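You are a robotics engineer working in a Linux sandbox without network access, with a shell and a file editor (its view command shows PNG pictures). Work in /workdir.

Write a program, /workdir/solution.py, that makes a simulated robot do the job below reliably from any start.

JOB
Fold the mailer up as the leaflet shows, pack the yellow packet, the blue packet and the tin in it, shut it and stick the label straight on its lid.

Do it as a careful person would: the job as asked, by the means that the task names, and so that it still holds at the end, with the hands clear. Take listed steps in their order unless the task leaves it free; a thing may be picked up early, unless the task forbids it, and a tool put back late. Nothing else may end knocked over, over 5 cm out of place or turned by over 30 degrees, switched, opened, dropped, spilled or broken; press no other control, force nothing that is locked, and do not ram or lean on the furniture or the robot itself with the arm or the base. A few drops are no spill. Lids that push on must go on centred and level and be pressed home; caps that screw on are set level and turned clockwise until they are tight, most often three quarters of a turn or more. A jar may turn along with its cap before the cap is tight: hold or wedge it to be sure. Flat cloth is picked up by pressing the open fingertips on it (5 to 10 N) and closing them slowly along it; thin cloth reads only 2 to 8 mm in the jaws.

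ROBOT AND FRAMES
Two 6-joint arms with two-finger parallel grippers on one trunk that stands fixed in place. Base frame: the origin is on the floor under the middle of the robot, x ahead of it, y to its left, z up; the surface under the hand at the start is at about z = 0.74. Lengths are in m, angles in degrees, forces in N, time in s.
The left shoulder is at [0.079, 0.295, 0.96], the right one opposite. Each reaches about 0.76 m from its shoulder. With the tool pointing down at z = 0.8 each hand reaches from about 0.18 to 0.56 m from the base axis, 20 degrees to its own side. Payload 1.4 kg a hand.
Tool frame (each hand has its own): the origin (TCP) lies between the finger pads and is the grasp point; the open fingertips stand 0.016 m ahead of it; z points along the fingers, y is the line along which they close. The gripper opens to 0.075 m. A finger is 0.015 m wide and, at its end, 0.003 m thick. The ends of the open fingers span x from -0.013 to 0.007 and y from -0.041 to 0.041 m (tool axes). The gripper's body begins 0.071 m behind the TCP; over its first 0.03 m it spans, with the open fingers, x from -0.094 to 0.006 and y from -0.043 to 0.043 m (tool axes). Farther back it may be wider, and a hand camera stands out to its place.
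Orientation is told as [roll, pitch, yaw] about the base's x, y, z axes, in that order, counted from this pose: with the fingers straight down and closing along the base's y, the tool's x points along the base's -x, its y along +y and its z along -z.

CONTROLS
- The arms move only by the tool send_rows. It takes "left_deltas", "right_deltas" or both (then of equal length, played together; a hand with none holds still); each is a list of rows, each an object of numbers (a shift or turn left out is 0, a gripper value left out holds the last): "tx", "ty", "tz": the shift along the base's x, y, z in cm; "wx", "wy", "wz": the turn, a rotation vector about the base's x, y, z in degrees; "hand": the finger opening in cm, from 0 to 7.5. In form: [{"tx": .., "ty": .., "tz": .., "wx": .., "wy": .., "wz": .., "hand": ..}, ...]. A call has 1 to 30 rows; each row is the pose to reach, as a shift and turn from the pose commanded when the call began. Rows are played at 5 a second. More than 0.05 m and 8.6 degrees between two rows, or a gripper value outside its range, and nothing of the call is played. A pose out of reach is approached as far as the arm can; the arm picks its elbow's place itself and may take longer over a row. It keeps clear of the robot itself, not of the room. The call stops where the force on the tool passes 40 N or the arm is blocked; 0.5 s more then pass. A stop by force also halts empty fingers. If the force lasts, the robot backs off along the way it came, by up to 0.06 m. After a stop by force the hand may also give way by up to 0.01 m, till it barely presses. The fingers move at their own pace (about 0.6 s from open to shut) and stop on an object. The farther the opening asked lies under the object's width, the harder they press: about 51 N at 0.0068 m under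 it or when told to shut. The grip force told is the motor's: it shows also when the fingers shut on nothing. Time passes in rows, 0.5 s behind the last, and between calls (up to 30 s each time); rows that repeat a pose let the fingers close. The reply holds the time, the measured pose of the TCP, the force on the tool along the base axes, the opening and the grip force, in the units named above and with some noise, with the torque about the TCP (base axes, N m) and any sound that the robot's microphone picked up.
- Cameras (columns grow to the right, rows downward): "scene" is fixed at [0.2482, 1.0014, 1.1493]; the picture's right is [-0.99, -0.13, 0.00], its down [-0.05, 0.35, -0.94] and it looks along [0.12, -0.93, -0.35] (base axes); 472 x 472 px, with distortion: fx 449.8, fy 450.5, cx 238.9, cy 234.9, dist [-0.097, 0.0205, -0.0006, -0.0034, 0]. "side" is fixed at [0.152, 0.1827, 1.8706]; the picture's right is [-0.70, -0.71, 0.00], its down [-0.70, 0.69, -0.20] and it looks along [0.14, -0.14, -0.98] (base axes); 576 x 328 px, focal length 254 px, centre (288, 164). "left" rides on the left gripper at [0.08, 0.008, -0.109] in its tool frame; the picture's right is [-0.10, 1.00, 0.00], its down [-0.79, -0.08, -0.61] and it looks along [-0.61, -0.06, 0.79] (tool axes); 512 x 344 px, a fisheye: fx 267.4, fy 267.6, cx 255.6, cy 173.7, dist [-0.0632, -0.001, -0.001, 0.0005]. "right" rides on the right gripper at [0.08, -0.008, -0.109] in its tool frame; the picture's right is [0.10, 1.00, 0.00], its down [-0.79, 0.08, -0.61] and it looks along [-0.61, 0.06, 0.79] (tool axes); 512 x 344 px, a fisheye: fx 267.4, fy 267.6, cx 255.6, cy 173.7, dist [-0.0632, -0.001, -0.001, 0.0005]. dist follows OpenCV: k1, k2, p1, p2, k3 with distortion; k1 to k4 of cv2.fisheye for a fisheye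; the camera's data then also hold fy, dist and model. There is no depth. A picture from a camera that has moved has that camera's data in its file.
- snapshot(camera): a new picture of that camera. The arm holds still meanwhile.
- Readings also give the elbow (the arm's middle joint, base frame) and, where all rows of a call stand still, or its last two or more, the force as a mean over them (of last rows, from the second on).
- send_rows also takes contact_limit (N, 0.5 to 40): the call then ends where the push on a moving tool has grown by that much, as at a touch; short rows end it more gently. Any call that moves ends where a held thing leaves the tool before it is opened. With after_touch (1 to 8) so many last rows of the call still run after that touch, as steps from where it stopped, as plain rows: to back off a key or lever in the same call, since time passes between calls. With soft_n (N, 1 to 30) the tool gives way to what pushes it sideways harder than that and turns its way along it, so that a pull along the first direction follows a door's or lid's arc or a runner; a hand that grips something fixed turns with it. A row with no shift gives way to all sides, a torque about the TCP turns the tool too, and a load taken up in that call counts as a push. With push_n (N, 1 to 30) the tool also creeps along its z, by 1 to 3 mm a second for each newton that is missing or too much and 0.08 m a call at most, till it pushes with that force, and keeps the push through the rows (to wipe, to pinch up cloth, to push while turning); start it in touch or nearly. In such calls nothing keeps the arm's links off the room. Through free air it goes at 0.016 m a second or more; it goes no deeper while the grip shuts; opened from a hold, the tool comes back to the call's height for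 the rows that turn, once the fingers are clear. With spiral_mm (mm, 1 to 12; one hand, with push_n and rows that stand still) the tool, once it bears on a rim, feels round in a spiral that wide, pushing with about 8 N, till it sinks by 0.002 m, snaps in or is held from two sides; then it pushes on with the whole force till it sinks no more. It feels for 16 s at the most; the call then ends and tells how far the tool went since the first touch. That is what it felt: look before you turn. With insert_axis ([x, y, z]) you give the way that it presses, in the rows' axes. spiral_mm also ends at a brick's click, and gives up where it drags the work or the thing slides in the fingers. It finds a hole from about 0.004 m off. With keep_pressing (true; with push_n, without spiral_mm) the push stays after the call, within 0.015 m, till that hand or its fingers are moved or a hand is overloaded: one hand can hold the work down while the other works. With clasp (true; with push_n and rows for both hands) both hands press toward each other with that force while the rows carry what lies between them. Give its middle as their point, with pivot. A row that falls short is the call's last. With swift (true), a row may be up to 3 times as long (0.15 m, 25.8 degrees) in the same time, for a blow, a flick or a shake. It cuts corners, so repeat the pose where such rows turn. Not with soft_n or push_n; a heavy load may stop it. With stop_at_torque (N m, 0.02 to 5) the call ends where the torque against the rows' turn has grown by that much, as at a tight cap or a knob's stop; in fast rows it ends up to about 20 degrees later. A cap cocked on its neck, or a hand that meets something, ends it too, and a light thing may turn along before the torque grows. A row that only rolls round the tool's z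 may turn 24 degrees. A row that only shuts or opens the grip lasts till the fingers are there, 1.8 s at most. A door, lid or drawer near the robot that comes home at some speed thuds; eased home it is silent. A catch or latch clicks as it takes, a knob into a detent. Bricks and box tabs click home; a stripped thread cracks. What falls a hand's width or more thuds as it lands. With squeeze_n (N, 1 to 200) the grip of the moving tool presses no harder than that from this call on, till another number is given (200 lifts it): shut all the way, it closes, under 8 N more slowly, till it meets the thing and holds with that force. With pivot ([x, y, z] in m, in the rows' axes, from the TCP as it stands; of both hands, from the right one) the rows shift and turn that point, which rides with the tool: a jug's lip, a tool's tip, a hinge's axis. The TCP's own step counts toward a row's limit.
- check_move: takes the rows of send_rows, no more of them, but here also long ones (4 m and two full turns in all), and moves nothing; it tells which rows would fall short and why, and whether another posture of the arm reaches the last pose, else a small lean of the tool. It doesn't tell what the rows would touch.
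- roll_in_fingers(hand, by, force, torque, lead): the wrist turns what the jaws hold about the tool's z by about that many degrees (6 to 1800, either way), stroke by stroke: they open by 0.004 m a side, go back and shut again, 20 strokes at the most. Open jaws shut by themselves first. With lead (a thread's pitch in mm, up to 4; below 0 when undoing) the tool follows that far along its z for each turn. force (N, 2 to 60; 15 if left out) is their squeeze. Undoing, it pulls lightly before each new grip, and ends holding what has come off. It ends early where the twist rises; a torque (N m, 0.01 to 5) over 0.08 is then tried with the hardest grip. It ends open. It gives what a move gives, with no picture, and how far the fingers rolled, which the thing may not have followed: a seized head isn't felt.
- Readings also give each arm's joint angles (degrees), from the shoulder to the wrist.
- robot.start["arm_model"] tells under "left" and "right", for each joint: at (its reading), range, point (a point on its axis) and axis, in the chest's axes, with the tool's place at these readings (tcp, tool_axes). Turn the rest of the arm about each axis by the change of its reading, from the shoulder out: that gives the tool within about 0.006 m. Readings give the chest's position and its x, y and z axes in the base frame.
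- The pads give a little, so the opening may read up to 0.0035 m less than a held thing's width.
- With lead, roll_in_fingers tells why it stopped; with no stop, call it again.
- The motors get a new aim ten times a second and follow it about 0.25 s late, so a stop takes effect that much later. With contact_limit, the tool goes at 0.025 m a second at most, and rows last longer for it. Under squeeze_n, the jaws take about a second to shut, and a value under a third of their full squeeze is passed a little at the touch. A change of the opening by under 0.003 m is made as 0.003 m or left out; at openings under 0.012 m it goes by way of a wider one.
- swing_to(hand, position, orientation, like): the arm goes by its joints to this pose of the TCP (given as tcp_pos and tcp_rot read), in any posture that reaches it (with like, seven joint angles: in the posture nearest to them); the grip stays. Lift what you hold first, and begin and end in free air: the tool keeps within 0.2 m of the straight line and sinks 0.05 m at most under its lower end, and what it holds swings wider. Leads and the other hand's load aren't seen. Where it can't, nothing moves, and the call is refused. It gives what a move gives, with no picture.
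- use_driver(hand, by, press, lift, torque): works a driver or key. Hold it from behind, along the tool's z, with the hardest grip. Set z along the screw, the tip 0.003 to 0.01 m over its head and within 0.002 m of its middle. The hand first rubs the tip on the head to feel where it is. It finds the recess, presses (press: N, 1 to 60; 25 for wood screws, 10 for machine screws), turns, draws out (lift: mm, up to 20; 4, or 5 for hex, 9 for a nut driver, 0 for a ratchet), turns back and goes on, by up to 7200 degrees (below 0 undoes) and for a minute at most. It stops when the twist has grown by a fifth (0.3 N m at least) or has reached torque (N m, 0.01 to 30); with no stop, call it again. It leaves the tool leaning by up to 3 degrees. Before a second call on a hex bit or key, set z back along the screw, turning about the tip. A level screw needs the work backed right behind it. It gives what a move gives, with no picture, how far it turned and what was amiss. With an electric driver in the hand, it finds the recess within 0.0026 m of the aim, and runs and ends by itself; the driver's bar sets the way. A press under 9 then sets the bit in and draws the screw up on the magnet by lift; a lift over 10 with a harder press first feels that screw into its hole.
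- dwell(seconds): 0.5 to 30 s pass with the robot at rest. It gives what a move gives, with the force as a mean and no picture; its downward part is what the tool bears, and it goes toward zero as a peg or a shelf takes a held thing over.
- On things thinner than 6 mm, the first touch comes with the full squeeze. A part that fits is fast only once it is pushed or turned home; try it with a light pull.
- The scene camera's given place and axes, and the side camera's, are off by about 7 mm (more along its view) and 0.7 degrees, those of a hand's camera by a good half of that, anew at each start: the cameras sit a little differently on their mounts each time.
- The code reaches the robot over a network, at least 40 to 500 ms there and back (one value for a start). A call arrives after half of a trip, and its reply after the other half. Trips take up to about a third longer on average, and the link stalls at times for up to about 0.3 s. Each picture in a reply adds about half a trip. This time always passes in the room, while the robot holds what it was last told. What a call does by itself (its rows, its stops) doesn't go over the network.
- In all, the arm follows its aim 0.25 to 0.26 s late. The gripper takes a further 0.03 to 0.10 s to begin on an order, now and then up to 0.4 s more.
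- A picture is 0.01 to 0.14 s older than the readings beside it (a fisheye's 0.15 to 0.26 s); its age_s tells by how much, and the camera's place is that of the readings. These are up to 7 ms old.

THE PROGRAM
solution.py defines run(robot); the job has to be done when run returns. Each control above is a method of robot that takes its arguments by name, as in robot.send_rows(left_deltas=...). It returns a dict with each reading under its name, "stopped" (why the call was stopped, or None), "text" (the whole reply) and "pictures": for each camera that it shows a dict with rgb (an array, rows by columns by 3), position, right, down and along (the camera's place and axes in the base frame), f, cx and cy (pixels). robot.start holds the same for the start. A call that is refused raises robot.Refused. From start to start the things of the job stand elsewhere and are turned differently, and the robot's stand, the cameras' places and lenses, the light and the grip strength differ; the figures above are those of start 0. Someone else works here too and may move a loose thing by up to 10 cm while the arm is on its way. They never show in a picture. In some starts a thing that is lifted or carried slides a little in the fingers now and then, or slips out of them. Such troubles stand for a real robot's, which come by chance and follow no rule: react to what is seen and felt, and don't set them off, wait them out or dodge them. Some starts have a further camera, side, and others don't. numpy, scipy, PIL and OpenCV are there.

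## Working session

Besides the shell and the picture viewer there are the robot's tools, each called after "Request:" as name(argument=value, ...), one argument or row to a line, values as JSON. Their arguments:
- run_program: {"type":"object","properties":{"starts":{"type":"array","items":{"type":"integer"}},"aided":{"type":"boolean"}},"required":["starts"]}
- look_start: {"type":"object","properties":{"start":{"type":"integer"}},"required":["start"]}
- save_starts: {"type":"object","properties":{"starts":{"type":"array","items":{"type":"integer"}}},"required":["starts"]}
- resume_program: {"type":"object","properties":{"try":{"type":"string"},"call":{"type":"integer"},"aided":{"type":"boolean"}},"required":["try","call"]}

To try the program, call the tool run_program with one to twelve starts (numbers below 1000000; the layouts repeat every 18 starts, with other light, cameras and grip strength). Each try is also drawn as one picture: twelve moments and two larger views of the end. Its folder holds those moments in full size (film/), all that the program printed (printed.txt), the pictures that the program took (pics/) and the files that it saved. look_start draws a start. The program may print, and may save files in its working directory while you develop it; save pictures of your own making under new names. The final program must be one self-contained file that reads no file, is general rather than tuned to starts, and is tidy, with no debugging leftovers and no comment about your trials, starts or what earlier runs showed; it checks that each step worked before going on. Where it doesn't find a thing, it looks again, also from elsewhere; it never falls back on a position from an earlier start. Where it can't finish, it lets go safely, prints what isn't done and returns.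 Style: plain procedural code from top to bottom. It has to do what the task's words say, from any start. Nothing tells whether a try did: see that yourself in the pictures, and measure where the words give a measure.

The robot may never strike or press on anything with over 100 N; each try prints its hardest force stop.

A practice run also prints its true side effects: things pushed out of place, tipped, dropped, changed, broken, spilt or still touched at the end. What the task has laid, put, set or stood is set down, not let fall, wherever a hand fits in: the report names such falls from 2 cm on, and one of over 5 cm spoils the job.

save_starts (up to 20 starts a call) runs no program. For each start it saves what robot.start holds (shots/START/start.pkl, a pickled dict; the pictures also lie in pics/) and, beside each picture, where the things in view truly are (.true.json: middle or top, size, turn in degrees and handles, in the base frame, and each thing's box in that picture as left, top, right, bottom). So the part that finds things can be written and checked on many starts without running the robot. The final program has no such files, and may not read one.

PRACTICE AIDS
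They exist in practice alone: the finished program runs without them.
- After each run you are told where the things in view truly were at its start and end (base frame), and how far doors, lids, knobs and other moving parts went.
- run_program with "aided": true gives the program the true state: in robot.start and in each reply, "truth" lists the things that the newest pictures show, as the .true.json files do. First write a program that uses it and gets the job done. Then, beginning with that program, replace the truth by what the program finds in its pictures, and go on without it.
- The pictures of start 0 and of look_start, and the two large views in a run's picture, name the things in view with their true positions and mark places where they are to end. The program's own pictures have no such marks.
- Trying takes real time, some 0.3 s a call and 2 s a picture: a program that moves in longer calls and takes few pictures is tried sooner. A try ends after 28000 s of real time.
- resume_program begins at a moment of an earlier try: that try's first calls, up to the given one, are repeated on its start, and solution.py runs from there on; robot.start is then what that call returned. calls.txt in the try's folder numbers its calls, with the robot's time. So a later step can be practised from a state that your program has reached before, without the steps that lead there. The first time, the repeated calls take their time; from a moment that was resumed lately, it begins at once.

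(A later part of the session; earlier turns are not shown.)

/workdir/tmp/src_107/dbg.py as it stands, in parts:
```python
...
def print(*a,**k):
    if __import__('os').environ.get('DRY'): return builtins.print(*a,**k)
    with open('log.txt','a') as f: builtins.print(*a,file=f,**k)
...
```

Request:
run_program(
  starts=[372,373,374,375,376,377,378,379,380,381,382,383],
)

```text
start 372: the program ran to its end; ended at 985 s after 608 calls; force stops 0; side effects: none; picture: runs/110_start372/film.png
truly, at the start (base frame, m): mailer middle [0.479, 0.087, 0.741], turned 94.0 degrees; packet middle [0.342, 0.298, 0.748], turned 53.0 degrees; mailer inside top [0.475, 0.087, 0.743], turned 94.0 degrees; packet middle [0.608, 0.451, 0.748], turned -10.0 degrees; tin middle [0.614, 0.371, 0.748], turned -1.0 degrees; label middle [0.418, -0.37, 0.815], turned -119.0 degrees; mailer left lid wing middle [0.308, -0.031, 0.741], turned to 0.0 degrees (shut 90.0, open 0.0); mailer lid middle [0.3, 0.075, 0.741], turned to -0.0 degrees (shut 90.0, open 0.0); mailer tuck flap middle [0.215, 0.07, 0.741], turned to -0.0 degrees (shut 90.0, open 0.0); mailer left back ear middle [0.398, -0.03, 0.741], turned to 0.0 degrees (shut 90.0, open 0.0); mailer back wall middle [0.389, 0.081, 0.741], turned to -0.0 degrees (shut 90.0, open 0.0); mailer left outer wall middle [0.488, -0.04, 0.741], turned to -0.0 degrees (shut 90.0, open 0.0); mailer right lid wing middle [0.294, 0.182, 0.741], turned to 0.0 degrees (shut 90.0, open 0.0); mailer left wall top middle [0.49, -0.08, 0.741], turned to 0.0 degrees (shut 90.0, open 0.0); mailer left inner wall middle [0.493, -0.119, 0.741], turned to 0.0 degrees (shut 90.0, open 0.0); mailer right back ear middle [0.383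, 0.193, 0.741], turned to 0.0 degrees (shut 90.0, open 0.0)
truly, at the end (base frame, m): mailer middle [0.441, -0.063, 0.741], turned -84.0 degrees; packet middle [0.434, -0.059, 0.751], turned -83.0 degrees; mailer inside top [0.445, -0.063, 0.743], turned -84.0 degrees; packet middle [0.434, -0.059, 0.767], turned -82.0 degrees; tin middle [0.434, -0.059, 0.783], turned -82.0 degrees; label middle [0.442, -0.077, 0.814], turned -84.0 degrees; label feeder middle [0.451, -0.388, 0.777], turned -119.0 degrees; mailer right wall top middle [0.45, -0.15, 0.815], turned to 88.7 degrees (shut 90.0, open 0.0); mailer right front ear middle [0.42, -0.153, 0.777], turned to 89.5 degrees (shut 90.0, open 0.0); mailer right outer wall middle [0.451, -0.154, 0.778], turned to 89.6 degrees (shut 90.0, open 0.0); mailer right inner wall middle [0.45, -0.146, 0.779], turned to 90.8 degrees (shut 90.0, open 0.0); mailer right lid wing middle [0.451, -0.14, 0.785], turned to 94.1 degrees (shut 90.0, open 0.0); mailer right back ear middle [0.479, -0.147, 0.776], turned to 89.5 degrees (shut 90.0, open 0.0); mailer front wall middle [0.387, -0.069, 0.778], turned to 89.3 degrees (shut 90.0, open 0.0); mailer tuck flap middle [0.39, -0.069, 0.777], turned to 88.2 degrees (shut 90.0, open 0.0); mailer lid middle [0.441, -0.063, 0.812], turned to 91.5 degrees (shut 90.0, open 0.0)
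truly, parts that move: mailer left lid wing turns from 90 (shut) to 0 (open) degrees: 0 at the start, -1 to 163 on the way, 93 at the end; mailer lid turns from 90 (shut) to 0 (open) degrees: -0 at the start, -50 to 91.5 on the way, 91.5 at the end; mailer tuck flap turns from 90 (shut) to 0 (open) degrees: -0 at the start, -0 to 139.3 on the way, 88.2 at the end; mailer left back ear turns from 90 (shut) to 0 (open) degrees: 0 at the start, -8.3 to 163.9 on the way, 89.5 at the end; mailer back wall turns from 90 (shut) to 0 (open) degrees: -0 at the start, -0.1 to 140.3 on the way, 91 at the end; mailer left outer wall turns from 90 (shut) to 0 (open) degrees: -0 at the start, -0.1 to 90.4 on the way, 89.6 at the end; mailer right lid wing turns from 90 (shut) to 0 (open) degrees: 0 at the start, 0 to 165.6 on the way, 94.1 at the end; mailer left wall top turns from 90 (shut) to 0 (open) degrees: 0 at the start, 0 to 98.9 on the way, 88.4 at the end
The mailer is folded, packed, shut and labelled.

start 373: the program ran to its end; ended at 1027 s after 619 calls; force stops 0; side effects: none; picture: runs/110_start373/film.png
truly, at the start (base frame, m): mailer middle [0.481, 0.046, 0.741], turned -42.0 degrees; packet middle [0.34, 0.412, 0.748], turned 53.0 degrees; mailer inside top [0.484, 0.049, 0.743], turned -42.0 degrees; packet middle [0.449, 0.465, 0.748], turned -72.0 degrees; tin middle [0.644, 0.401, 0.748], turned -127.0 degrees; label middle [0.399, -0.279, 0.815], turned -112.0 degrees; label feeder middle [0.435, -0.293, 0.777], turned -112.0 degrees; mailer left inner wall middle [0.329, 0.186, 0.741], turned to 0.0 degrees (shut 90.0, open 0.0); mailer left wall top middle [0.358, 0.159, 0.741], turned to 0.0 degrees (shut 90.0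, open 0.0); mailer left back ear middle [0.459, 0.187, 0.741], turned to 0.0 degrees (shut 90.0, open 0.0); mailer left outer wall middle [0.387, 0.132, 0.741], turned to -0.0 degrees (shut 90.0, open 0.0); mailer left lid wing middle [0.523, 0.25, 0.741], turned to 0.0 degrees (shut 90.0, open 0.0); mailer left front ear middle [0.339, 0.056, 0.741], turned to -0.0 degrees (shut 90.0, open 0.0); mailer back wall middle [0.542, 0.113, 0.741], turned to -0.0 degrees (shut 90.0, open 0.0); mailer lid middle [0.602, 0.179, 0.741], turned to -0.0 degrees (shut 90.0, open 0.0); mailer front wall middle [0.42, -0.02, 0.741], turned to 0.0 degrees (shut 90.0, open 0.0)
truly, at the end (base frame, m): mailer middle [0.442, -0.056, 0.741], turned -82.0 degrees; packet middle [0.438, -0.057, 0.751], turned -80.0 degrees; mailer inside top [0.446, -0.055, 0.743], turned -82.0 degrees; packet middle [0.44, -0.053, 0.767], turned 99.0 degrees; tin middle [0.438, -0.051, 0.783], turned 100.0 degrees; label middle [0.442, -0.072, 0.814], turned -82.0 degrees; label feeder middle [0.434, -0.293, 0.777], turned -112.0 degrees; mailer right wall top middle [0.454, -0.143, 0.815], turned to 89.0 degrees (shut 90.0, open 0.0); mailer right front ear middle [0.423, -0.147, 0.777], turned to 89.5 degrees (shut 90.0, open 0.0); mailer right outer wall middle [0.454, -0.146, 0.778], turned to 89.6 degrees (shut 90.0, open 0.0); mailer right inner wall middle [0.453, -0.139, 0.779], turned to 90.4 degrees (shut 90.0, open 0.0); mailer right lid wing middle [0.454, -0.132, 0.785], turned to 94.2 degrees (shut 90.0, open 0.0); mailer right back ear middle [0.483, -0.139, 0.776], turned to 89.5 degrees (shut 90.0, open 0.0); mailer front wall middle [0.388, -0.063, 0.778], turned to 89.3 degrees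 (shut 90.0, open 0.0); mailer tuck flap middle [0.391, -0.062, 0.777], turned to 88.2 degrees (shut 90.0, open 0.0); mailer lid middle [0.442, -0.056, 0.812], turned to 91.5 degrees (shut 90.0, open 0.0)
truly, parts that move: mailer left inner wall turns from 90 (shut) to 0 (open) degrees: 0 at the start, 0 to 112.2 on the way, 92.1 at the end; mailer left wall top turns from 90 (shut) to 0 (open) degrees: 0 at the start, 0 to 98.2 on the way, 87.3 at the end; mailer left back ear turns from 90 (shut) to 0 (open) degrees: 0 at the start, -8.3 to 162.8 on the way, 89.5 at the end; mailer left outer wall turns from 90 (shut) to 0 (open) degrees: -0 at the start, -0.2 to 90.4 on the way, 89.6 at the end; mailer left lid wing turns from 90 (shut) to 0 (open) degrees: 0 at the start, -1 to 161.2 on the way, 92 at the end; mailer left front ear turns from 90 (shut) to 0 (open) degrees: -0 at the start, -8.3 to 166.2 on the way, 89.5 at the end; mailer back wall turns from 90 (shut) to 0 (open) degrees: -0 at the start, -0.1 to 140.3 on the way, 91 at the end; mailer lid turns from 90 (shut) to 0 (open) degrees: -0 at the start, -50.7 to 91.5 on the way, 91.5 at the end
The mailer is folded, packed, shut and labelled.

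start 374: the program ran to its end; ended at 1062 s after 631 calls; force stops 0; side effects: none; picture: runs/110_start374/film.png
truly, at the start (base frame, m): mailer middle [0.451, -0.053, 0.741], turned -71.0 degrees; packet middle [0.453, 0.265, 0.748], turned -93.0 degrees; mailer inside top [0.455, -0.052, 0.743], turned -71.0 degrees; packet middle [0.615, 0.382, 0.748], turned 1.0 degrees; tin middle [0.639, 0.274, 0.748], turned -78.0 degrees; label middle [0.442, -0.36, 0.815], turned -119.0 degrees; mailer front wall middle [0.366, -0.082, 0.741], turned to -0.0 degrees (shut 90.0, open 0.0); mailer right front ear middle [0.402, -0.187, 0.741], turned to -0.0 degrees (shut 90.0, open 0.0); mailer left front ear middle [0.331, 0.024, 0.741], turned to -0.0 degrees (shut 90.0, open 0.0); mailer right outer wall middle [0.492, -0.174, 0.741], turned to -0.0 degrees (shut 90.0, open 0.0); mailer right wall top middle [0.505, -0.212, 0.741], turned to 0.0 degrees (shut 90.0, open 0.0); mailer left outer wall middle [0.411, 0.067, 0.741], turned to -0.0 degrees (shut 90.0, open 0.0); mailer right inner wall middle [0.517, -0.249, 0.741], turned to 0.0 degrees (shut 90.0, open 0.0); mailer back wall middle [0.537, -0.024, 0.741], turned to -0.0 degrees (shut 90.0, open 0.0); mailer left wall top middle [0.398, 0.105, 0.741], turned to 0.0 degrees (shut 90.0, open 0.0); mailer right back ear middle [0.571, -0.131, 0.741], turned to 0.0 degrees (shut 90.0, open 0.0)
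truly, at the end (base frame, m): mailer middle [0.449, -0.064, 0.741], turned -82.0 degrees; packet middle [0.45, -0.058, 0.751], turned 98.0 degrees; mailer inside top [0.453, -0.063, 0.743], turned -82.0 degrees; packet middle [0.445, -0.057, 0.767], turned -83.0 degrees; tin middle [0.443, -0.059, 0.783], turned -83.0 degrees; label middle [0.452, -0.079, 0.814], turned -83.0 degrees; label feeder middle [0.475, -0.378, 0.777], turned -119.0 degrees; mailer right wall top middle [0.461, -0.151, 0.815], turned to 88.6 degrees (shut 90.0, open 0.0); mailer right outer wall middle [0.461, -0.154, 0.778], turned to 89.6 degrees (shut 90.0, open 0.0); mailer right inner wall middle [0.46, -0.147, 0.779], turned to 90.8 degrees (shut 90.0, open 0.0); mailer right lid wing middle [0.461, -0.139, 0.785], turned to 97.3 degrees (shut 90.0, open 0.0); mailer right back ear middle [0.49, -0.147, 0.776], turned to 89.5 degrees (shut 90.0, open 0.0); mailer front wall middle [0.395, -0.071, 0.778], turned to 89.3 degrees (shut 90.0, open 0.0); mailer tuck flap middle [0.398, -0.071, 0.777], turned to 88.2 degrees (shut 90.0, open 0.0); mailer lid middle [0.449, -0.064, 0.812], turned to 91.5 degrees (shut 90.0, open 0.0)
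truly, parts that move: mailer front wall turns from 90 (shut) to 0 (open) degrees: -0 at the start, -0.1 to 140.8 on the way, 89.3 at the end; mailer right front ear turns from 90 (shut) to 0 (open) degrees: -0 at the start, -11.1 to 165.7 on the way, 89.5 at the end; mailer left front ear turns from 90 (shut) to 0 (open) degrees: -0 at the start, -11.1 to 164.8 on the way, 89.5 at the end; mailer right outer wall turns from 90 (shut) to 0 (open) degrees: -0 at the start, -0.1 to 90.4 on the way, 89.6 at the end; mailer right wall top turns from 90 (shut) to 0 (open) degrees: 0 at the start, 0 to 90.5 on the way, 88.6 at the end; mailer left outer wall turns from 90 (shut) to 0 (open) degrees: -0 at the start, -0.6 to 90.4 on the way, 89.6 at the end; mailer right inner wall turns from 90 (shut) to 0 (open) degrees: 0 at the start, 0 to 110.5 on the way, 90.8 at the end; mailer back wall turns from 90 (shut) to 0 (open) degrees: -0 at the start, -0.1 to 139.4 on the way, 91 at the end
The mailer is folded, packed, shut and labelled.

start 375: the program ran to its end; ended at 1252 s after 668 calls; force stops 0; side effects: none; picture: runs/110_start375/film.png
truly, at the start (base frame, m): mailer middle [0.491, 0.023, 0.741], turned -130.0 degrees; packet middle [0.343, 0.178, 0.748], turned 168.0 degrees; mailer inside top [0.494, 0.021, 0.743], turned -130.0 degrees; packet middle [0.421, 0.365, 0.748], turned 127.0 degrees; tin middle [0.603, 0.302, 0.748], turned 10.0 degrees; label middle [0.566, -0.298, 0.815], turned -123.0 degrees; mailer front wall middle [0.422, 0.081, 0.741], turned to 0.0 degrees (shut 90.0, open 0.0); mailer left front ear middle [0.494, 0.166, 0.741], turned to -0.0 degrees (shut 90.0, open 0.0); mailer right front ear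 middle [0.351, -0.005, 0.741], turned to -0.0 degrees (shut 90.0, open 0.0); mailer left outer wall middle [0.573, 0.121, 0.741], turned to -0.0 degrees (shut 90.0, open 0.0); mailer left wall top middle [0.598, 0.152, 0.741], turned to 0.0 degrees (shut 90.0, open 0.0); mailer left inner wall middle [0.623, 0.182, 0.741], turned to 0.0 degrees (shut 90.0, open 0.0); mailer right outer wall middle [0.41, -0.075, 0.741], turned to -0.0 degrees (shut 90.0, open 0.0); mailer right inner wall middle [0.359, -0.135, 0.741], turned to 0.0 degrees (shut 90.0, open 0.0); label feeder middle [0.598, -0.319, 0.777], turned -123.0 degrees; mailer right wall top middle [0.384, -0.105, 0.741], turned to 0.0 degrees (shut 90.0, open 0.0)
truly, at the end (base frame, m): mailer middle [0.426, -0.063, 0.741], turned -82.0 degrees; packet middle [0.421, -0.061, 0.751], turned 99.0 degrees; mailer inside top [0.43, -0.062, 0.743], turned -82.0 degrees; packet middle [0.422, -0.061, 0.767], turned 100.0 degrees; tin middle [0.422, -0.058, 0.783], turned -80.0 degrees; label middle [0.428, -0.078, 0.814], turned -83.0 degrees; mailer right wall top middle [0.437, -0.15, 0.815], turned to 89.9 degrees (shut 90.0, open 0.0); mailer right front ear middle [0.407, -0.153, 0.777], turned to 89.5 degrees (shut 90.0, open 0.0); mailer right outer wall middle [0.438, -0.153, 0.778], turned to 89.6 degrees (shut 90.0, open 0.0); mailer right inner wall middle [0.437, -0.146, 0.779], turned to 89.6 degrees (shut 90.0, open 0.0); mailer right lid wing middle [0.438, -0.138, 0.785], turned to 96.5 degrees (shut 90.0, open 0.0); label feeder middle [0.598, -0.319, 0.777], turned -123.0 degrees; mailer right back ear middle [0.466, -0.146, 0.776], turned to 89.5 degrees (shut 90.0, open 0.0); mailer front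 wall middle [0.372, -0.07, 0.778], turned to 89.3 degrees (shut 90.0, open 0.0); mailer tuck flap middle [0.375, -0.069, 0.777], turned to 88.2 degrees (shut 90.0, open 0.0); mailer lid middle [0.426, -0.063, 0.812], turned to 91.5 degrees (shut 90.0, open 0.0)
truly, parts that move: mailer front wall turns from 90 (shut) to 0 (open) degrees: 0 at the start, 0 to 141 on the way, 89.3 at the end; mailer left front ear turns from 90 (shut) to 0 (open) degrees: -0 at the start, -9.3 to 165.9 on the way, 89.5 at the end; mailer right front ear turns from 90 (shut) to 0 (open) degrees: -0 at the start, -9.3 to 166.6 on the way, 89.5 at the end; mailer left outer wall turns from 90 (shut) to 0 (open) degrees: -0 at the start, -0.1 to 90.4 on the way, 89.6 at the end; mailer left wall top turns from 90 (shut) to 0 (open) degrees: 0 at the start, -0.1 to 99.2 on the way, 88 at the end; mailer left inner wall turns from 90 (shut) to 0 (open) degrees: 0 at the start, 0 to 111.5 on the way, 91.3 at the end; mailer right outer wall turns from 90 (shut) to 0 (open) degrees: -0 at the start, -0.1 to 90.4 on the way, 89.6 at the end; mailer right inner wall turns from 90 (shut) to 0 (open) degrees: 0 at the start, 0 to 110.7 on the way, 89.6 at the end
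The mailer is folded, packed, shut and labelled.

start 376: the program ran to its end; ended at 1333 s after 622 calls; force stops 0; side effects: none; picture: runs/110_start376/film.png
truly, at the start (base frame, m): mailer middle [0.341, 0.116, 0.741], turned -55.0 degrees; packet middle [0.309, 0.427, 0.748], turned 106.0 degrees; mailer inside top [0.345, 0.118, 0.743], turned -55.0 degrees; packet middle [0.395, 0.484, 0.748], turned -99.0 degrees; tin middle [0.527, 0.416, 0.748], turned 35.0 degrees; label middle [0.425, -0.234, 0.815], turned -127.0 degrees; mailer right front ear middle [0.331, -0.027, 0.741], turned to -0.0 degrees (shut 90.0, open 0.0); mailer front wall middle [0.267, 0.065, 0.741], turned to -0.0 degrees (shut 90.0, open 0.0); mailer right outer wall middle [0.414, 0.011, 0.741], turned to -0.0 degrees (shut 90.0, open 0.0); mailer right wall top middle [0.436, -0.022, 0.741], turned to 0.0 degrees (shut 90.0, open 0.0); mailer left front ear middle [0.205, 0.157, 0.741], turned to -0.0 degrees (shut 90.0, open 0.0); mailer left inner wall middle [0.224, 0.286, 0.741], turned to 0.0 degrees (shut 90.0, open 0.0); mailer right inner wall middle [0.459, -0.054, 0.741], turned to 0.0 degrees (shut 90.0, open 0.0); mailer left wall top middle [0.246, 0.254, 0.741], turned to 0.0 degrees (shut 90.0, open 0.0); mailer left outer wall middle [0.269, 0.221, 0.741], turned to -0.0 degrees (shut 90.0, open 0.0); mailer right back ear middle [0.478, 0.075, 0.741], turned to 0.0 degrees (shut 90.0, open 0.0)
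truly, at the end (base frame, m): mailer middle [0.446, -0.027, 0.741], turned -79.0 degrees; packet middle [0.434, -0.024, 0.751], turned -76.0 degrees; packet middle [0.439, -0.026, 0.767], turned 104.0 degrees; tin middle [0.438, -0.022, 0.783], turned -76.0 degrees; label middle [0.452, -0.039, 0.814], turned -79.0 degrees; label feeder middle [0.455, -0.257, 0.777], turned -127.0 degrees; mailer right wall top middle [0.462, -0.113, 0.815], turned to 87.3 degrees (shut 90.0, open 0.0); mailer right front ear middle [0.432, -0.118, 0.777], turned to 89.5 degrees (shut 90.0, open 0.0); mailer right outer wall middle [0.463, -0.116, 0.778], turned to 89.6 degrees (shut 90.0, open 0.0); mailer right inner wall middle [0.461, -0.109, 0.779], turned to 92.2 degrees (shut 90.0, open 0.0); mailer right lid wing middle [0.462, -0.101, 0.785], turned to 97.6 degrees (shut 90.0, open 0.0); mailer right back ear middle [0.491, -0.107, 0.776], turned to 89.5 degrees (shut 90.0, open 0.0); mailer front wall middle [0.392, -0.037, 0.778], turned to 89.3 degrees (shut 90.0, open 0.0); mailer tuck flap middle [0.395, -0.036, 0.777], turned to 88.2 degrees (shut 90.0, open 0.0); mailer lid middle [0.446, -0.026, 0.812], turned to 91.5 degrees (shut 90.0, open 0.0); mailer left wall top middle [0.429, 0.06, 0.815], turned to 87.8 degrees (shut 90.0, open 0.0)
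truly, parts that move: mailer right front ear turns from 90 (shut) to 0 (open) degrees: -0 at the start, -10.1 to 166 on the way, 89.5 at the end; mailer front wall turns from 90 (shut) to 0 (open) degrees: -0 at the start, -0 to 141.1 on the way, 89.3 at the end; mailer right outer wall turns from 90 (shut) to 0 (open) degrees: -0 at the start, -0.2 to 90.4 on the way, 89.6 at the end; mailer right wall top turns from 90 (shut) to 0 (open) degrees: 0 at the start, 0 to 91.2 on the way, 87.3 at the end; mailer left front ear turns from 90 (shut) to 0 (open) degrees: -0 at the start, -10.1 to 167 on the way, 89.5 at the end; mailer left inner wall turns from 90 (shut) to 0 (open) degrees: 0 at the start, 0 to 109.1 on the way, 91.6 at the end; mailer right inner wall turns from 90 (shut) to 0 (open) degrees: 0 at the start, 0 to 109.8 on the way, 92.2 at the end; mailer left wall top turns from 90 (shut) to 0 (open) degrees: 0 at the start, 0 to 98.1 on the way, 87.8 at the end
The mailer is folded, packed, shut and labelled.

start 377: the program ran to its end; ended at 1019 s after 604 calls; force stops 0; side effects: none; picture: runs/110_start377/film.png
truly, at the start (base frame, m): mailer middle [0.535, 0.04, 0.741], turned 66.0 degrees; packet middle [0.366, 0.504, 0.748], turned 88.0 degrees; mailer inside top [0.531, 0.042, 0.743], turned 66.0 degrees; packet middle [0.496, 0.531, 0.748], turned 57.0 degrees; tin middle [0.667, 0.393, 0.748], turned 80.0 degrees; label middle [0.532, -0.321, 0.815], turned -107.0 degrees; mailer left lid wing middle [0.328, 0.016, 0.741], turned to 0.0 degrees (shut 90.0, open 0.0); mailer right lid wing middle [0.415, 0.211, 0.741], turned to 0.0 degrees (shut 90.0, open 0.0); mailer tuck flap middle [0.293, 0.149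, 0.741], turned to -0.0 degrees (shut 90.0, open 0.0); mailer left back ear middle [0.408, -0.025, 0.741], turned to 0.0 degrees (shut 90.0, open 0.0); mailer lid middle [0.371, 0.114, 0.741], turned to -0.0 degrees (shut 90.0, open 0.0); mailer right back ear middle [0.499, 0.178, 0.741], turned to 0.0 degrees (shut 90.0, open 0.0); mailer back wall middle [0.452, 0.077, 0.741], turned to -0.0 degrees (shut 90.0, open 0.0); mailer left wall top middle [0.466, -0.113, 0.741], turned to 0.0 degrees (shut 90.0, open 0.0); mailer left outer wall middle [0.483, -0.076, 0.741], turned to -0.0 degrees (shut 90.0, open 0.0); mailer left inner wall middle [0.45, -0.148, 0.741], turned to 0.0 degrees (shut 90.0, open 0.0)
truly, at the end (base frame, m): mailer middle [0.438, -0.07, 0.741], turned -83.0 degrees; packet middle [0.435, -0.065, 0.751], turned -81.0 degrees; mailer inside top [0.442, -0.07, 0.743], turned -83.0 degrees; packet middle [0.433, -0.066, 0.767], turned -81.0 degrees; tin middle [0.436, -0.069, 0.783], turned -81.0 degrees; label middle [0.444, -0.086, 0.814], turned -83.0 degrees; mailer right wall top middle [0.449, -0.157, 0.815], turned to 89.2 degrees (shut 90.0, open 0.0); mailer right front ear middle [0.419, -0.161, 0.777], turned to 89.5 degrees (shut 90.0, open 0.0); label feeder middle [0.568, -0.332, 0.777], turned -107.0 degrees; mailer right outer wall middle [0.449, -0.16, 0.778], turned to 89.6 degrees (shut 90.0, open 0.0); mailer right inner wall middle [0.448, -0.153, 0.779], turned to 90.3 degrees (shut 90.0, open 0.0); mailer right lid wing middle [0.449, -0.146, 0.785], turned to 95.6 degrees (shut 90.0, open 0.0); mailer right back ear middle [0.478, -0.153, 0.776], turned to 89.5 degrees (shut 90.0, open 0.0); mailer front wall middle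 [0.384, -0.077, 0.778], turned to 89.3 degrees (shut 90.0, open 0.0); mailer tuck flap middle [0.387, -0.076, 0.777], turned to 88.2 degrees (shut 90.0, open 0.0); mailer lid middle [0.438, -0.07, 0.812], turned to 91.5 degrees (shut 90.0, open 0.0)
truly, parts that move: mailer left lid wing turns from 90 (shut) to 0 (open) degrees: 0 at the start, -0.8 to 162.4 on the way, 92.7 at the end; mailer right lid wing turns from 90 (shut) to 0 (open) degrees: 0 at the start, 0 to 167.9 on the way, 95.6 at the end; mailer tuck flap turns from 90 (shut) to 0 (open) degrees: -0 at the start, -0 to 138.3 on the way, 88.2 at the end; mailer left back ear turns from 90 (shut) to 0 (open) degrees: 0 at the start, -6.1 to 161.8 on the way, 89.5 at the end; mailer lid turns from 90 (shut) to 0 (open) degrees: -0 at the start, -50.1 to 91.5 on the way, 91.5 at the end; mailer right back ear turns from 90 (shut) to 0 (open) degrees: 0 at the start, -6.1 to 164.1 on the way, 89.5 at the end; mailer back wall turns from 90 (shut) to 0 (open) degrees: -0 at the start, -0.1 to 138.8 on the way, 91 at the end; mailer left wall top turns from 90 (shut) to 0 (open) degrees: 0 at the start, -0.1 to 98.9 on the way, 88.2 at the end
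The mailer is folded, packed, shut and labelled.

start 378: the program ran to its end; ended at 1189 s after 607 calls; force stops 0; side effects: none; picture: runs/110_start378/film.png
truly, at the start (base frame, m): mailer middle [0.37, -0.065, 0.741], turned -26.0 degrees; packet middle [0.37, 0.46, 0.748], turned -127.0 degrees; mailer inside top [0.372, -0.061, 0.743], turned -26.0 degrees; packet middle [0.317, 0.224, 0.748], turned 11.0 degrees; tin middle [0.525, 0.387, 0.748], turned 108.0 degrees; label middle [0.346, -0.384, 0.815], turned -119.0 degrees; mailer front wall middle [0.331, -0.145, 0.741], turned to 0.0 degrees (shut 90.0, open 0.0); mailer left front ear middle [0.231, -0.095, 0.741], turned to -0.0 degrees (shut 90.0, open 0.0); mailer left lid wing middle [0.354, 0.143, 0.741], turned to 0.0 degrees (shut 90.0, open 0.0); mailer left outer wall middle [0.256, -0.008, 0.741], turned to -0.0 degrees (shut 90.0, open 0.0); mailer back wall middle [0.41, 0.017, 0.741], turned to -0.0 degrees (shut 90.0, open 0.0); mailer tuck flap middle [0.487, 0.173, 0.741], turned to -0.0 degrees (shut 90.0, open 0.0); mailer right front ear middle [0.431, -0.194, 0.741], turned to -0.0 degrees (shut 90.0, open 0.0); mailer left wall top middle [0.22, 0.009, 0.741], turned to -0.0 degrees (shut 90.0, open 0.0); mailer left back ear middle [0.31, 0.065, 0.741], turned to 0.0 degrees (shut 90.0, open 0.0); mailer right outer wall middle [0.485, -0.121, 0.741], turned to -0.0 degrees (shut 90.0, open 0.0)
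truly, at the end (base frame, m): mailer middle [0.452, -0.052, 0.741], turned -81.0 degrees; packet middle [0.444, -0.051, 0.751], turned 102.0 degrees; mailer inside top [0.456, -0.051, 0.743], turned -81.0 degrees; packet middle [0.442, -0.049, 0.767], turned -79.0 degrees; tin middle [0.444, -0.048, 0.783], turned -78.0 degrees; label middle [0.455, -0.068, 0.814], turned -81.0 degrees; label feeder middle [0.379, -0.402, 0.777], turned -119.0 degrees; mailer right wall top middle [0.466, -0.138, 0.815], turned to 88.6 degrees (shut 90.0, open 0.0); mailer right outer wall middle [0.466, -0.142, 0.778], turned to 89.6 degrees (shut 90.0, open 0.0); mailer right inner wall middle [0.465, -0.135, 0.779], turned to 90.8 degrees (shut 90.0, open 0.0); mailer right lid wing middle [0.466, -0.126, 0.785], turned to 97.9 degrees (shut 90.0, open 0.0); mailer right back ear middle [0.495, -0.134, 0.776], turned to 89.5 degrees (shut 90.0, open 0.0); mailer front wall middle [0.398, -0.06, 0.778], turned to 89.3 degrees (shut 90.0, open 0.0); mailer tuck flap middle [0.401, -0.06, 0.777], turned to 88.2 degrees (shut 90.0, open 0.0); mailer lid middle [0.453, -0.052, 0.812], turned to 91.5 degrees (shut 90.0, open 0.0); mailer left wall top middle [0.439, 0.035, 0.815], turned to 88.5 degrees (shut 90.0, open 0.0)
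truly, parts that move: mailer front wall turns from 90 (shut) to 0 (open) degrees: 0 at the start, 0 to 141.1 on the way, 89.3 at the end; mailer left front ear turns from 90 (shut) to 0 (open) degrees: -0 at the start, -10.9 to 166.4 on the way, 89.5 at the end; mailer left lid wing turns from 90 (shut) to 0 (open) degrees: 0 at the start, -1.1 to 161.6 on the way, 93 at the end; mailer left outer wall turns from 90 (shut) to 0 (open) degrees: -0 at the start, -0.2 to 90.4 on the way, 89.6 at the end; mailer back wall turns from 90 (shut) to 0 (open) degrees: -0 at the start, -0 to 141.2 on the way, 91 at the end; mailer tuck flap turns from 90 (shut) to 0 (open) degrees: -0 at the start, -0 to 137.5 on the way, 88.2 at the end; mailer right front ear turns from 90 (shut) to 0 (open) degrees: -0 at the start, -10.9 to 165.7 on the way, 89.5 at the end; mailer left wall top turns from 90 (shut) to 0 (open) degrees: -0 at the start, -0 to 99.2 on the way, 88.5 at the end
The mailer is folded, packed, shut and labelled.

start 379: the program ran to its end; ended at 1099 s after 631 calls; force stops 0; side effects: none; picture: runs/110_start379/film.png
truly, at the start (base frame, m): mailer middle [0.428, -0.019, 0.741], turned 129.0 degrees; packet middle [0.575, 0.229, 0.748], turned 47.0 degrees; mailer inside top [0.425, -0.021, 0.743], turned 129.0 degrees; packet middle [0.498, 0.407, 0.748], turned -64.0 degrees; tin middle [0.38, 0.412, 0.748], turned 82.0 degrees; label middle [0.472, -0.419, 0.815], turned -124.0 degrees; label feeder middle [0.503, -0.44, 0.777], turned -124.0 degrees; mailer right inner wall middle [0.297, 0.141, 0.741], turned to 0.0 degrees (shut 90.0, open 0.0); mailer right wall top middle [0.321, 0.111, 0.741], turned to 0.0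 degrees (shut 90.0, open 0.0); mailer right outer wall middle [0.347, 0.08, 0.741], turned to -0.0 degrees (shut 90.0, open 0.0); mailer right front ear middle [0.426, 0.124, 0.741], turned to -0.0 degrees (shut 90.0, open 0.0); mailer right back ear middle [0.288, 0.011, 0.741], turned to 0.0 degrees (shut 90.0, open 0.0); mailer left lid wing middle [0.357, -0.214, 0.741], turned to 0.0 degrees (shut 90.0, open 0.0); mailer right lid wing middle [0.222, -0.05, 0.741], turned to 0.0 degrees (shut 90.0, open 0.0); mailer front wall middle [0.497, 0.039, 0.741], turned to 0.0 degrees (shut 90.0, open 0.0); mailer back wall middle [0.358, -0.076, 0.741], turned to -0.0 degrees (shut 90.0, open 0.0)
truly, at the end (base frame, m): mailer middle [0.44, -0.053, 0.741], turned -81.0 degrees; packet middle [0.435, -0.051, 0.751], turned -80.0 degrees; mailer inside top [0.444, -0.053, 0.743], turned -81.0 degrees; packet middle [0.437, -0.052, 0.767], turned -81.0 degrees; tin middle [0.434, -0.053, 0.783], turned -79.0 degrees; label middle [0.445, -0.066, 0.814], turned -81.0 degrees; label feeder middle [0.503, -0.44, 0.777], turned -124.0 degrees; mailer right wall top middle [0.454, -0.14, 0.815], turned to 89.7 degrees (shut 90.0, open 0.0); mailer right front ear middle [0.424, -0.145, 0.777], turned to 89.5 degrees (shut 90.0, open 0.0); mailer right outer wall middle [0.454, -0.143, 0.778], turned to 89.6 degrees (shut 90.0, open 0.0); mailer right inner wall middle [0.453, -0.136, 0.779], turned to 89.8 degrees (shut 90.0, open 0.0); mailer right lid wing middle [0.454, -0.129, 0.785], turned to 95.0 degrees (shut 90.0, open 0.0); mailer right back ear middle [0.483, -0.136, 0.776], turned to 89.5 degrees (shut 90.0, open 0.0); mailer front wall middle [0.386, -0.062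, 0.778], turned to 89.3 degrees (shut 90.0, open 0.0); mailer tuck flap middle [0.389, -0.061, 0.777], turned to 88.2 degrees (shut 90.0, open 0.0); mailer lid middle [0.441, -0.053, 0.812], turned to 91.5 degrees (shut 90.0, open 0.0)
truly, parts that move: mailer right inner wall turns from 90 (shut) to 0 (open) degrees: 0 at the start, 0 to 107.8 on the way, 89.8 at the end; mailer right wall top turns from 90 (shut) to 0 (open) degrees: 0 at the start, 0 to 95.9 on the way, 89.7 at the end; mailer right outer wall turns from 90 (shut) to 0 (open) degrees: -0 at the start, -0.2 to 90.4 on the way, 89.6 at the end; mailer right front ear turns from 90 (shut) to 0 (open) degrees: -0 at the start, -10.7 to 166.1 on the way, 89.5 at the end; mailer right back ear turns from 90 (shut) to 0 (open) degrees: 0 at the start, -7.3 to 165.2 on the way, 89.5 at the end; mailer left lid wing turns from 90 (shut) to 0 (open) degrees: 0 at the start, -0.8 to 162.5 on the way, 93 at the end; mailer right lid wing turns from 90 (shut) to 0 (open) degrees: 0 at the start, 0 to 166.4 on the way, 95 at the end; mailer front wall turns from 90 (shut) to 0 (open) degrees: 0 at the start, 0 to 141.6 on the way, 89.3 at the end
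The mailer is folded, packed, shut and labelled.

start 380: the program ran to its end; ended at 1205 s after 642 calls; force stops 0; side effects: none; picture: runs/110_start380/film.png
truly, at the start (base frame, m): mailer middle [0.485, -0.043, 0.741], turned 144.0 degrees; packet middle [0.451, 0.377, 0.748], turned -130.0 degrees; mailer inside top [0.483, -0.046, 0.743], turned 144.0 degrees; packet middle [0.408, 0.208, 0.748], turned 30.0 degrees; tin middle [0.602, 0.389, 0.748], turned 175.0 degrees; label middle [0.406, -0.335, 0.815], turned -126.0 degrees; mailer right inner wall middle [0.317, 0.077, 0.741], turned to 0.0 degrees (shut 90.0, open 0.0); label feeder middle [0.436, -0.358, 0.777], turned -126.0 degrees; mailer right wall top middle [0.349, 0.054, 0.741], turned to 0.0 degrees (shut 90.0, open 0.0); mailer right front ear middle [0.446, 0.094, 0.741], turned to -0.0 degrees (shut 90.0, open 0.0); mailer right outer wall middle [0.381, 0.031, 0.741], turned to -0.0 degrees (shut 90.0, open 0.0); mailer tuck flap middle [0.331, -0.258, 0.741], turned to -0.0 degrees (shut 90.0, open 0.0); mailer right back ear middle [0.342, -0.051, 0.741], turned to 0.0 degrees (shut 90.0, open 0.0); mailer front wall middle [0.537, 0.03, 0.741], turned to 0.0 degrees (shut 90.0, open 0.0); mailer left lid wing middle [0.468, -0.25, 0.741], turned to 0.0 degrees (shut 90.0, open 0.0); mailer lid middle [0.381, -0.189, 0.741], turned to -0.0 degrees (shut 90.0, open 0.0)
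truly, at the end (base frame, m): mailer middle [0.445, -0.061, 0.741], turned -81.0 degrees; packet middle [0.444, -0.062, 0.751], turned 102.0 degrees; mailer inside top [0.449, -0.06, 0.743], turned -81.0 degrees; packet middle [0.443, -0.059, 0.767], turned -79.0 degrees; tin middle [0.442, -0.058, 0.783], turned 101.0 degrees; label middle [0.448, -0.076, 0.814], turned -81.0 degrees; label feeder middle [0.436, -0.358, 0.777], turned -126.0 degrees; mailer right wall top middle [0.459, -0.147, 0.815], turned to 88.9 degrees (shut 90.0, open 0.0); mailer right front ear middle [0.429, -0.152, 0.777], turned to 89.5 degrees (shut 90.0, open 0.0); mailer right outer wall middle [0.459, -0.151, 0.778], turned to 89.6 degrees (shut 90.0, open 0.0); mailer right inner wall middle [0.458, -0.144, 0.779], turned to 90.6 degrees (shut 90.0, open 0.0); mailer right lid wing middle [0.459, -0.135, 0.785], turned to 98.5 degrees (shut 90.0, open 0.0); mailer right back ear middle [0.488, -0.143, 0.776], turned to 89.5 degrees (shut 90.0, open 0.0); mailer front wall middle [0.391, -0.07, 0.778], turned to 89.3 degrees (shut 90.0, open 0.0); mailer tuck flap middle [0.394, -0.069, 0.777], turned to 88.2 degrees (shut 90.0, open 0.0); mailer lid middle [0.445, -0.061, 0.812], turned to 91.5 degrees (shut 90.0, open 0.0)
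truly, parts that move: mailer right inner wall turns from 90 (shut) to 0 (open) degrees: 0 at the start, 0 to 111.1 on the way, 90.6 at the end; mailer right wall top turns from 90 (shut) to 0 (open) degrees: 0 at the start, 0 to 91.3 on the way, 88.9 at the end; mailer right front ear turns from 90 (shut) to 0 (open) degrees: -0 at the start, -9.6 to 166.8 on the way, 89.5 at the end; mailer right outer wall turns from 90 (shut) to 0 (open) degrees: -0 at the start, -0.1 to 90.4 on the way, 89.6 at the end; mailer tuck flap turns from 90 (shut) to 0 (open) degrees: -0 at the start, -0 to 142.1 on the way, 88.2 at the end; mailer right back ear turns from 90 (shut) to 0 (open) degrees: 0 at the start, -7.4 to 164.9 on the way, 89.5 at the end; mailer front wall turns from 90 (shut) to 0 (open) degrees: 0 at the start, 0 to 141.1 on the way, 89.3 at the end; mailer left lid wing turns from 90 (shut) to 0 (open) degrees: 0 at the start, -0.5 to 162.9 on the way, 93.6 at the end
The mailer is folded, packed, shut and labelled.

start 381: the program ran to its end; ended at 1271 s after 662 calls; force stops 0; side effects: none; picture: runs/110_start381/film.png
truly, at the start (base frame, m): mailer middle [0.441, -0.024, 0.741], turned -92.0 degrees; packet middle [0.436, 0.342, 0.748], turned -122.0 degrees; mailer inside top [0.445, -0.024, 0.743], turned -92.0 degrees; packet middle [0.651, 0.35, 0.748], turned 132.0 degrees; tin middle [0.702, 0.217, 0.748], turned -32.0 degrees; label middle [0.467, -0.389, 0.815], turned -78.0 degrees; label feeder middle [0.504, -0.381, 0.777], turned -78.0 degrees; mailer right inner wall middle [0.433, -0.231, 0.741], turned to 0.0 degrees (shut 90.0, open 0.0); mailer right wall top middle [0.434, -0.191, 0.741], turned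 to 0.0 degrees (shut 90.0, open 0.0); mailer right outer wall middle [0.436, -0.152, 0.741], turned to -0.0 degrees (shut 90.0, open 0.0); mailer right front ear middle [0.347, -0.132, 0.741], turned to -0.0 degrees (shut 90.0, open 0.0); mailer left inner wall middle [0.448, 0.182, 0.741], turned to 0.0 degrees (shut 90.0, open 0.0); mailer right back ear middle [0.526, -0.139, 0.741], turned to 0.0 degrees (shut 90.0, open 0.0)
truly, at the end (base frame, m): mailer middle [0.47, -0.08, 0.741], turned -78.0 degrees; packet middle [0.477, -0.077, 0.751], turned 104.0 degrees; mailer inside top [0.474, -0.079, 0.743], turned -78.0 degrees; packet middle [0.469, -0.081, 0.767], turned 103.0 degrees; tin middle [0.468, -0.079, 0.783], turned -77.0 degrees; label middle [0.476, -0.098, 0.814], turned -79.0 degrees; label feeder middle [0.504, -0.381, 0.777], turned -78.0 degrees; mailer right front ear middle [0.459, -0.172, 0.777], turned to 89.5 degrees (shut 90.0, open 0.0); mailer right wall top middle [0.488, -0.165, 0.815], turned to 89.5 degrees (shut 90.0, open 0.0); mailer right outer wall middle [0.489, -0.169, 0.778], turned to 89.6 degrees (shut 90.0, open 0.0); mailer right inner wall middle [0.488, -0.162, 0.779], turned to 90.0 degrees (shut 90.0, open 0.0); mailer right lid wing middle [0.488, -0.154, 0.785], turned to 97.3 degrees (shut 90.0, open 0.0); mailer right back ear middle [0.517, -0.159, 0.776], turned to 89.5 degrees (shut 90.0, open 0.0); mailer front wall middle [0.417, -0.091, 0.778], turned to 89.3 degrees (shut 90.0, open 0.0); mailer tuck flap middle [0.42, -0.09, 0.777], turned to 88.2 degrees (shut 90.0, open 0.0); mailer lid middle [0.47, -0.08, 0.812], turned to 91.5 degrees (shut 90.0, open 0.0)
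truly, parts that move: mailer right inner wall turns from 90 (shut) to 0 (open) degrees: 0 at the start, 0 to 111.5 on the way, 90 at the end; mailer right wall top turns from 90 (shut) to 0 (open) degrees: 0 at the start, 0 to 92.4 on the way, 89.5 at the end; mailer right outer wall turns from 90 (shut) to 0 (open) degrees: -0 at the start, -0.2 to 90.5 on the way, 89.6 at the end; mailer right front ear turns from 90 (shut) to 0 (open) degrees: -0 at the start, -13.3 to 165.6 on the way, 89.5 at the end; mailer left inner wall turns from 90 (shut) to 0 (open) degrees: 0 at the start, 0 to 112 on the way, 91.5 at the end; mailer right back ear turns from 90 (shut) to 0 (open) degrees: 0 at the start, -8.6 to 164.8 on the way, 89.5 at the end; mailer left wall top turns from 90 (shut) to 0 (open) degrees: 0 at the start, 0 to 99 on the way, 87.9 at the end; mailer left front ear turns from 90 (shut) to 0 (open) degrees: -0 at the start, -13.3 to 165.6 on the way, 89.5 at the end
The mailer is folded, packed, shut and labelled.

start 382: the program ran to its end; ended at 1025 s after 623 calls; force stops 0; side effects: none; picture: runs/110_start382/film.png
truly, at the start (base frame, m): mailer middle [0.357, -0.086, 0.741], turned -80.0 degrees; packet middle [0.362, 0.326, 0.748], turned -72.0 degrees; mailer inside top [0.361, -0.085, 0.743], turned -80.0 degrees; packet middle [0.589, 0.208, 0.748], turned -60.0 degrees; tin middle [0.663, 0.328, 0.748], turned -164.0 degrees; label middle [0.453, -0.413, 0.815], turned -76.0 degrees; mailer front wall middle [0.268, -0.101, 0.741], turned to -0.0 degrees (shut 90.0, open 0.0); mailer right front ear middle [0.289, -0.211, 0.741], turned to -0.0 degrees (shut 90.0, open 0.0); mailer left inner wall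 middle [0.321, 0.118, 0.741], turned to 0.0 degrees (shut 90.0, open 0.0); mailer right outer wall middle [0.379, -0.211, 0.741], turned to -0.0 degrees (shut 90.0, open 0.0); mailer left wall top middle [0.328, 0.079, 0.741], turned to 0.0 degrees (shut 90.0, open 0.0); mailer right wall top middle [0.386, -0.25, 0.741], turned to 0.0 degrees (shut 90.0, open 0.0); mailer back wall middle [0.447, -0.07, 0.741], turned to -0.0 degrees (shut 90.0, open 0.0); mailer left front ear middle [0.25, 0.009, 0.741], turned to -0.0 degrees (shut 90.0, open 0.0); mailer right back ear middle [0.464, -0.18, 0.741], turned to 0.0 degrees (shut 90.0, open 0.0); mailer left outer wall middle [0.335, 0.04, 0.741], turned to -0.0 degrees (shut 90.0, open 0.0)
truly, at the end (base frame, m): mailer middle [0.461, -0.056, 0.741], turned -73.0 degrees; packet middle [0.459, -0.055, 0.751], turned -72.0 degrees; mailer inside top [0.465, -0.055, 0.743], turned -73.0 degrees; packet middle [0.456, -0.057, 0.767], turned -71.0 degrees; tin middle [0.457, -0.06, 0.783], turned 108.0 degrees; label middle [0.467, -0.069, 0.814], turned -73.0 degrees; label feeder middle [0.49, -0.403, 0.777], turned -76.0 degrees; mailer right front ear middle [0.458, -0.149, 0.777], turned to 89.5 degrees (shut 90.0, open 0.0); mailer right wall top middle [0.487, -0.14, 0.815], turned to 89.4 degrees (shut 90.0, open 0.0); mailer right outer wall middle [0.488, -0.143, 0.778], turned to 89.6 degrees (shut 90.0, open 0.0); mailer right inner wall middle [0.486, -0.136, 0.779], turned to 90.0 degrees (shut 90.0, open 0.0); mailer right lid wing middle [0.485, -0.128, 0.785], turned to 97.3 degrees (shut 90.0, open 0.0); mailer right back ear middle [0.515, -0.131, 0.776], turned to 89.5 degrees (shut 90.0, open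 0.0); mailer front wall middle [0.409, -0.073, 0.778], turned to 89.3 degrees (shut 90.0, open 0.0); mailer tuck flap middle [0.412, -0.072, 0.777], turned to 88.2 degrees (shut 90.0, open 0.0); mailer lid middle [0.461, -0.056, 0.812], turned to 91.5 degrees (shut 90.0, open 0.0)
truly, parts that move: mailer front wall turns from 90 (shut) to 0 (open) degrees: -0 at the start, -0 to 142.1 on the way, 89.3 at the end; mailer right front ear turns from 90 (shut) to 0 (open) degrees: -0 at the start, -11.8 to 165.8 on the way, 89.5 at the end; mailer left inner wall turns from 90 (shut) to 0 (open) degrees: 0 at the start, 0 to 102.3 on the way, 91 at the end; mailer right outer wall turns from 90 (shut) to 0 (open) degrees: -0 at the start, -0.2 to 90.4 on the way, 89.6 at the end; mailer left wall top turns from 90 (shut) to 0 (open) degrees: 0 at the start, 0 to 98.3 on the way, 88.5 at the end; mailer right wall top turns from 90 (shut) to 0 (open) degrees: 0 at the start, 0 to 95.4 on the way, 89.4 at the end; mailer back wall turns from 90 (shut) to 0 (open) degrees: -0 at the start, -0 to 139.9 on the way, 91 at the end; mailer left front ear turns from 90 (shut) to 0 (open) degrees: -0 at the start, -11.8 to 165.1 on the way, 89.5 at the end
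The mailer is folded, packed, shut and labelled.

start 383: the program ran to its end; ended at 1081 s after 605 calls; force stops 0; side effects: none; picture: runs/110_start383/film.png
truly, at the start (base frame, m): mailer middle [0.397, -0.002, 0.741], turned 6.0 degrees; packet middle [0.563, 0.312, 0.748], turned 127.0 degrees; mailer inside top [0.397, 0.002, 0.743], turned 6.0 degrees; packet middle [0.331, 0.41, 0.748], turned 55.0 degrees; tin middle [0.487, 0.504, 0.748], turned 121.0 degrees; label middle [0.266, -0.317, 0.815], turned -97.0 degrees; label feeder middle [0.304, -0.322, 0.777], turned -97.0 degrees; mailer tuck flap middle [0.369, 0.261, 0.741], turned to -0.0 degrees (shut 90.0, open 0.0); mailer left lid wing middle [0.272, 0.164, 0.741], turned to 0.0 degrees (shut 90.0, open 0.0); mailer lid middle [0.378, 0.176, 0.741], turned to -0.0 degrees (shut 90.0, open 0.0); mailer back wall middle [0.388, 0.088, 0.741], turned to -0.0 degrees (shut 90.0, open 0.0); mailer left back ear middle [0.277, 0.074, 0.741], turned to 0.0 degrees (shut 90.0, open 0.0); mailer right lid wing middle [0.484, 0.187, 0.741], turned to 0.0 degrees (shut 90.0, open 0.0); mailer right back ear middle [0.499, 0.098, 0.741], turned to 0.0 degrees (shut 90.0, open 0.0); mailer left front ear middle [0.296, -0.103, 0.741], turned to -0.0 degrees (shut 90.0, open 0.0); mailer left outer wall middle [0.27, -0.016, 0.741], turned to -0.0 degrees (shut 90.0, open 0.0)
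truly, at the end (base frame, m): mailer middle [0.445, -0.059, 0.741], turned -82.0 degrees; packet middle [0.439, -0.056, 0.751], turned 102.0 degrees; mailer inside top [0.449, -0.059, 0.743], turned -82.0 degrees; packet middle [0.441, -0.056, 0.767], turned -78.0 degrees; tin middle [0.44, -0.056, 0.783], turned -79.0 degrees; label middle [0.449, -0.073, 0.814], turned -82.0 degrees; label feeder middle [0.304, -0.322, 0.777], turned -98.0 degrees; mailer right wall top middle [0.458, -0.146, 0.815], turned to 89.7 degrees (shut 90.0, open 0.0); mailer right front ear middle [0.428, -0.151, 0.777], turned to 89.5 degrees (shut 90.0, open 0.0); mailer right outer wall middle [0.458, -0.15, 0.778], turned to 89.6 degrees (shut 90.0, open 0.0); mailer right inner wall middle [0.457, -0.142, 0.779], turned to 89.7 degrees (shut 90.0, open 0.0); mailer right lid wing middle [0.458, -0.134, 0.785], turned to 97.2 degrees (shut 90.0, open 0.0); mailer right back ear middle [0.487, -0.142, 0.776], turned to 89.5 degrees (shut 90.0, open 0.0); mailer front wall middle [0.391, -0.067, 0.778], turned to 89.3 degrees (shut 90.0, open 0.0); mailer tuck flap middle [0.394, -0.067, 0.777], turned to 88.2 degrees (shut 90.0, open 0.0); mailer lid middle [0.445, -0.059, 0.812], turned to 91.5 degrees (shut 90.0, open 0.0)
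truly, parts that move: mailer tuck flap turns from 90 (shut) to 0 (open) degrees: -0 at the start, -0 to 142.6 on the way, 88.2 at the end; mailer left lid wing turns from 90 (shut) to 0 (open) degrees: 0 at the start, -0.7 to 165.8 on the way, 94.8 at the end; mailer lid turns from 90 (shut) to 0 (open) degrees: -0 at the start, -51.5 to 91.5 on the way, 91.5 at the end; mailer back wall turns from 90 (shut) to 0 (open) degrees: -0 at the start, -0 to 141.2 on the way, 91 at the end; mailer left back ear turns from 90 (shut) to 0 (open) degrees: 0 at the start, -10.2 to 164 on the way, 89.5 at the end; mailer right lid wing turns from 90 (shut) to 0 (open) degrees: 0 at the start, 0 to 170.4 on the way, 97.2 at the end; mailer right back ear turns from 90 (shut) to 0 (open) degrees: 0 at the start, -10.2 to 164.3 on the way, 89.5 at the end; mailer left front ear turns from 90 (shut) to 0 (open) degrees: -0 at the start, -12.1 to 165.6 on the way, 89.5 at the end
The mailer is folded, packed, shut and labelled.
```

```bash
cd /workdir; ls runs/110_start372 runs/110_start372/film; python3 -c "
from PIL import Image
print(Image.open('runs/110_start372/film.png').size)"; cmp solution.py tmp/solution_110.py && echo same
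```

```text
runs/110_start372:
calls.txt
film
film.png
pics
printed.txt
solution.py

runs/110_start372/film:
00_0s.png
01_84s.png
02_205s.png
03_309s.png
04_425s.png
05_528s.png
06_581s.png
07_731s.png
08_776s.png
09_809s.png
10_910s.png
11_985s.png
(1280, 1000)
same
```

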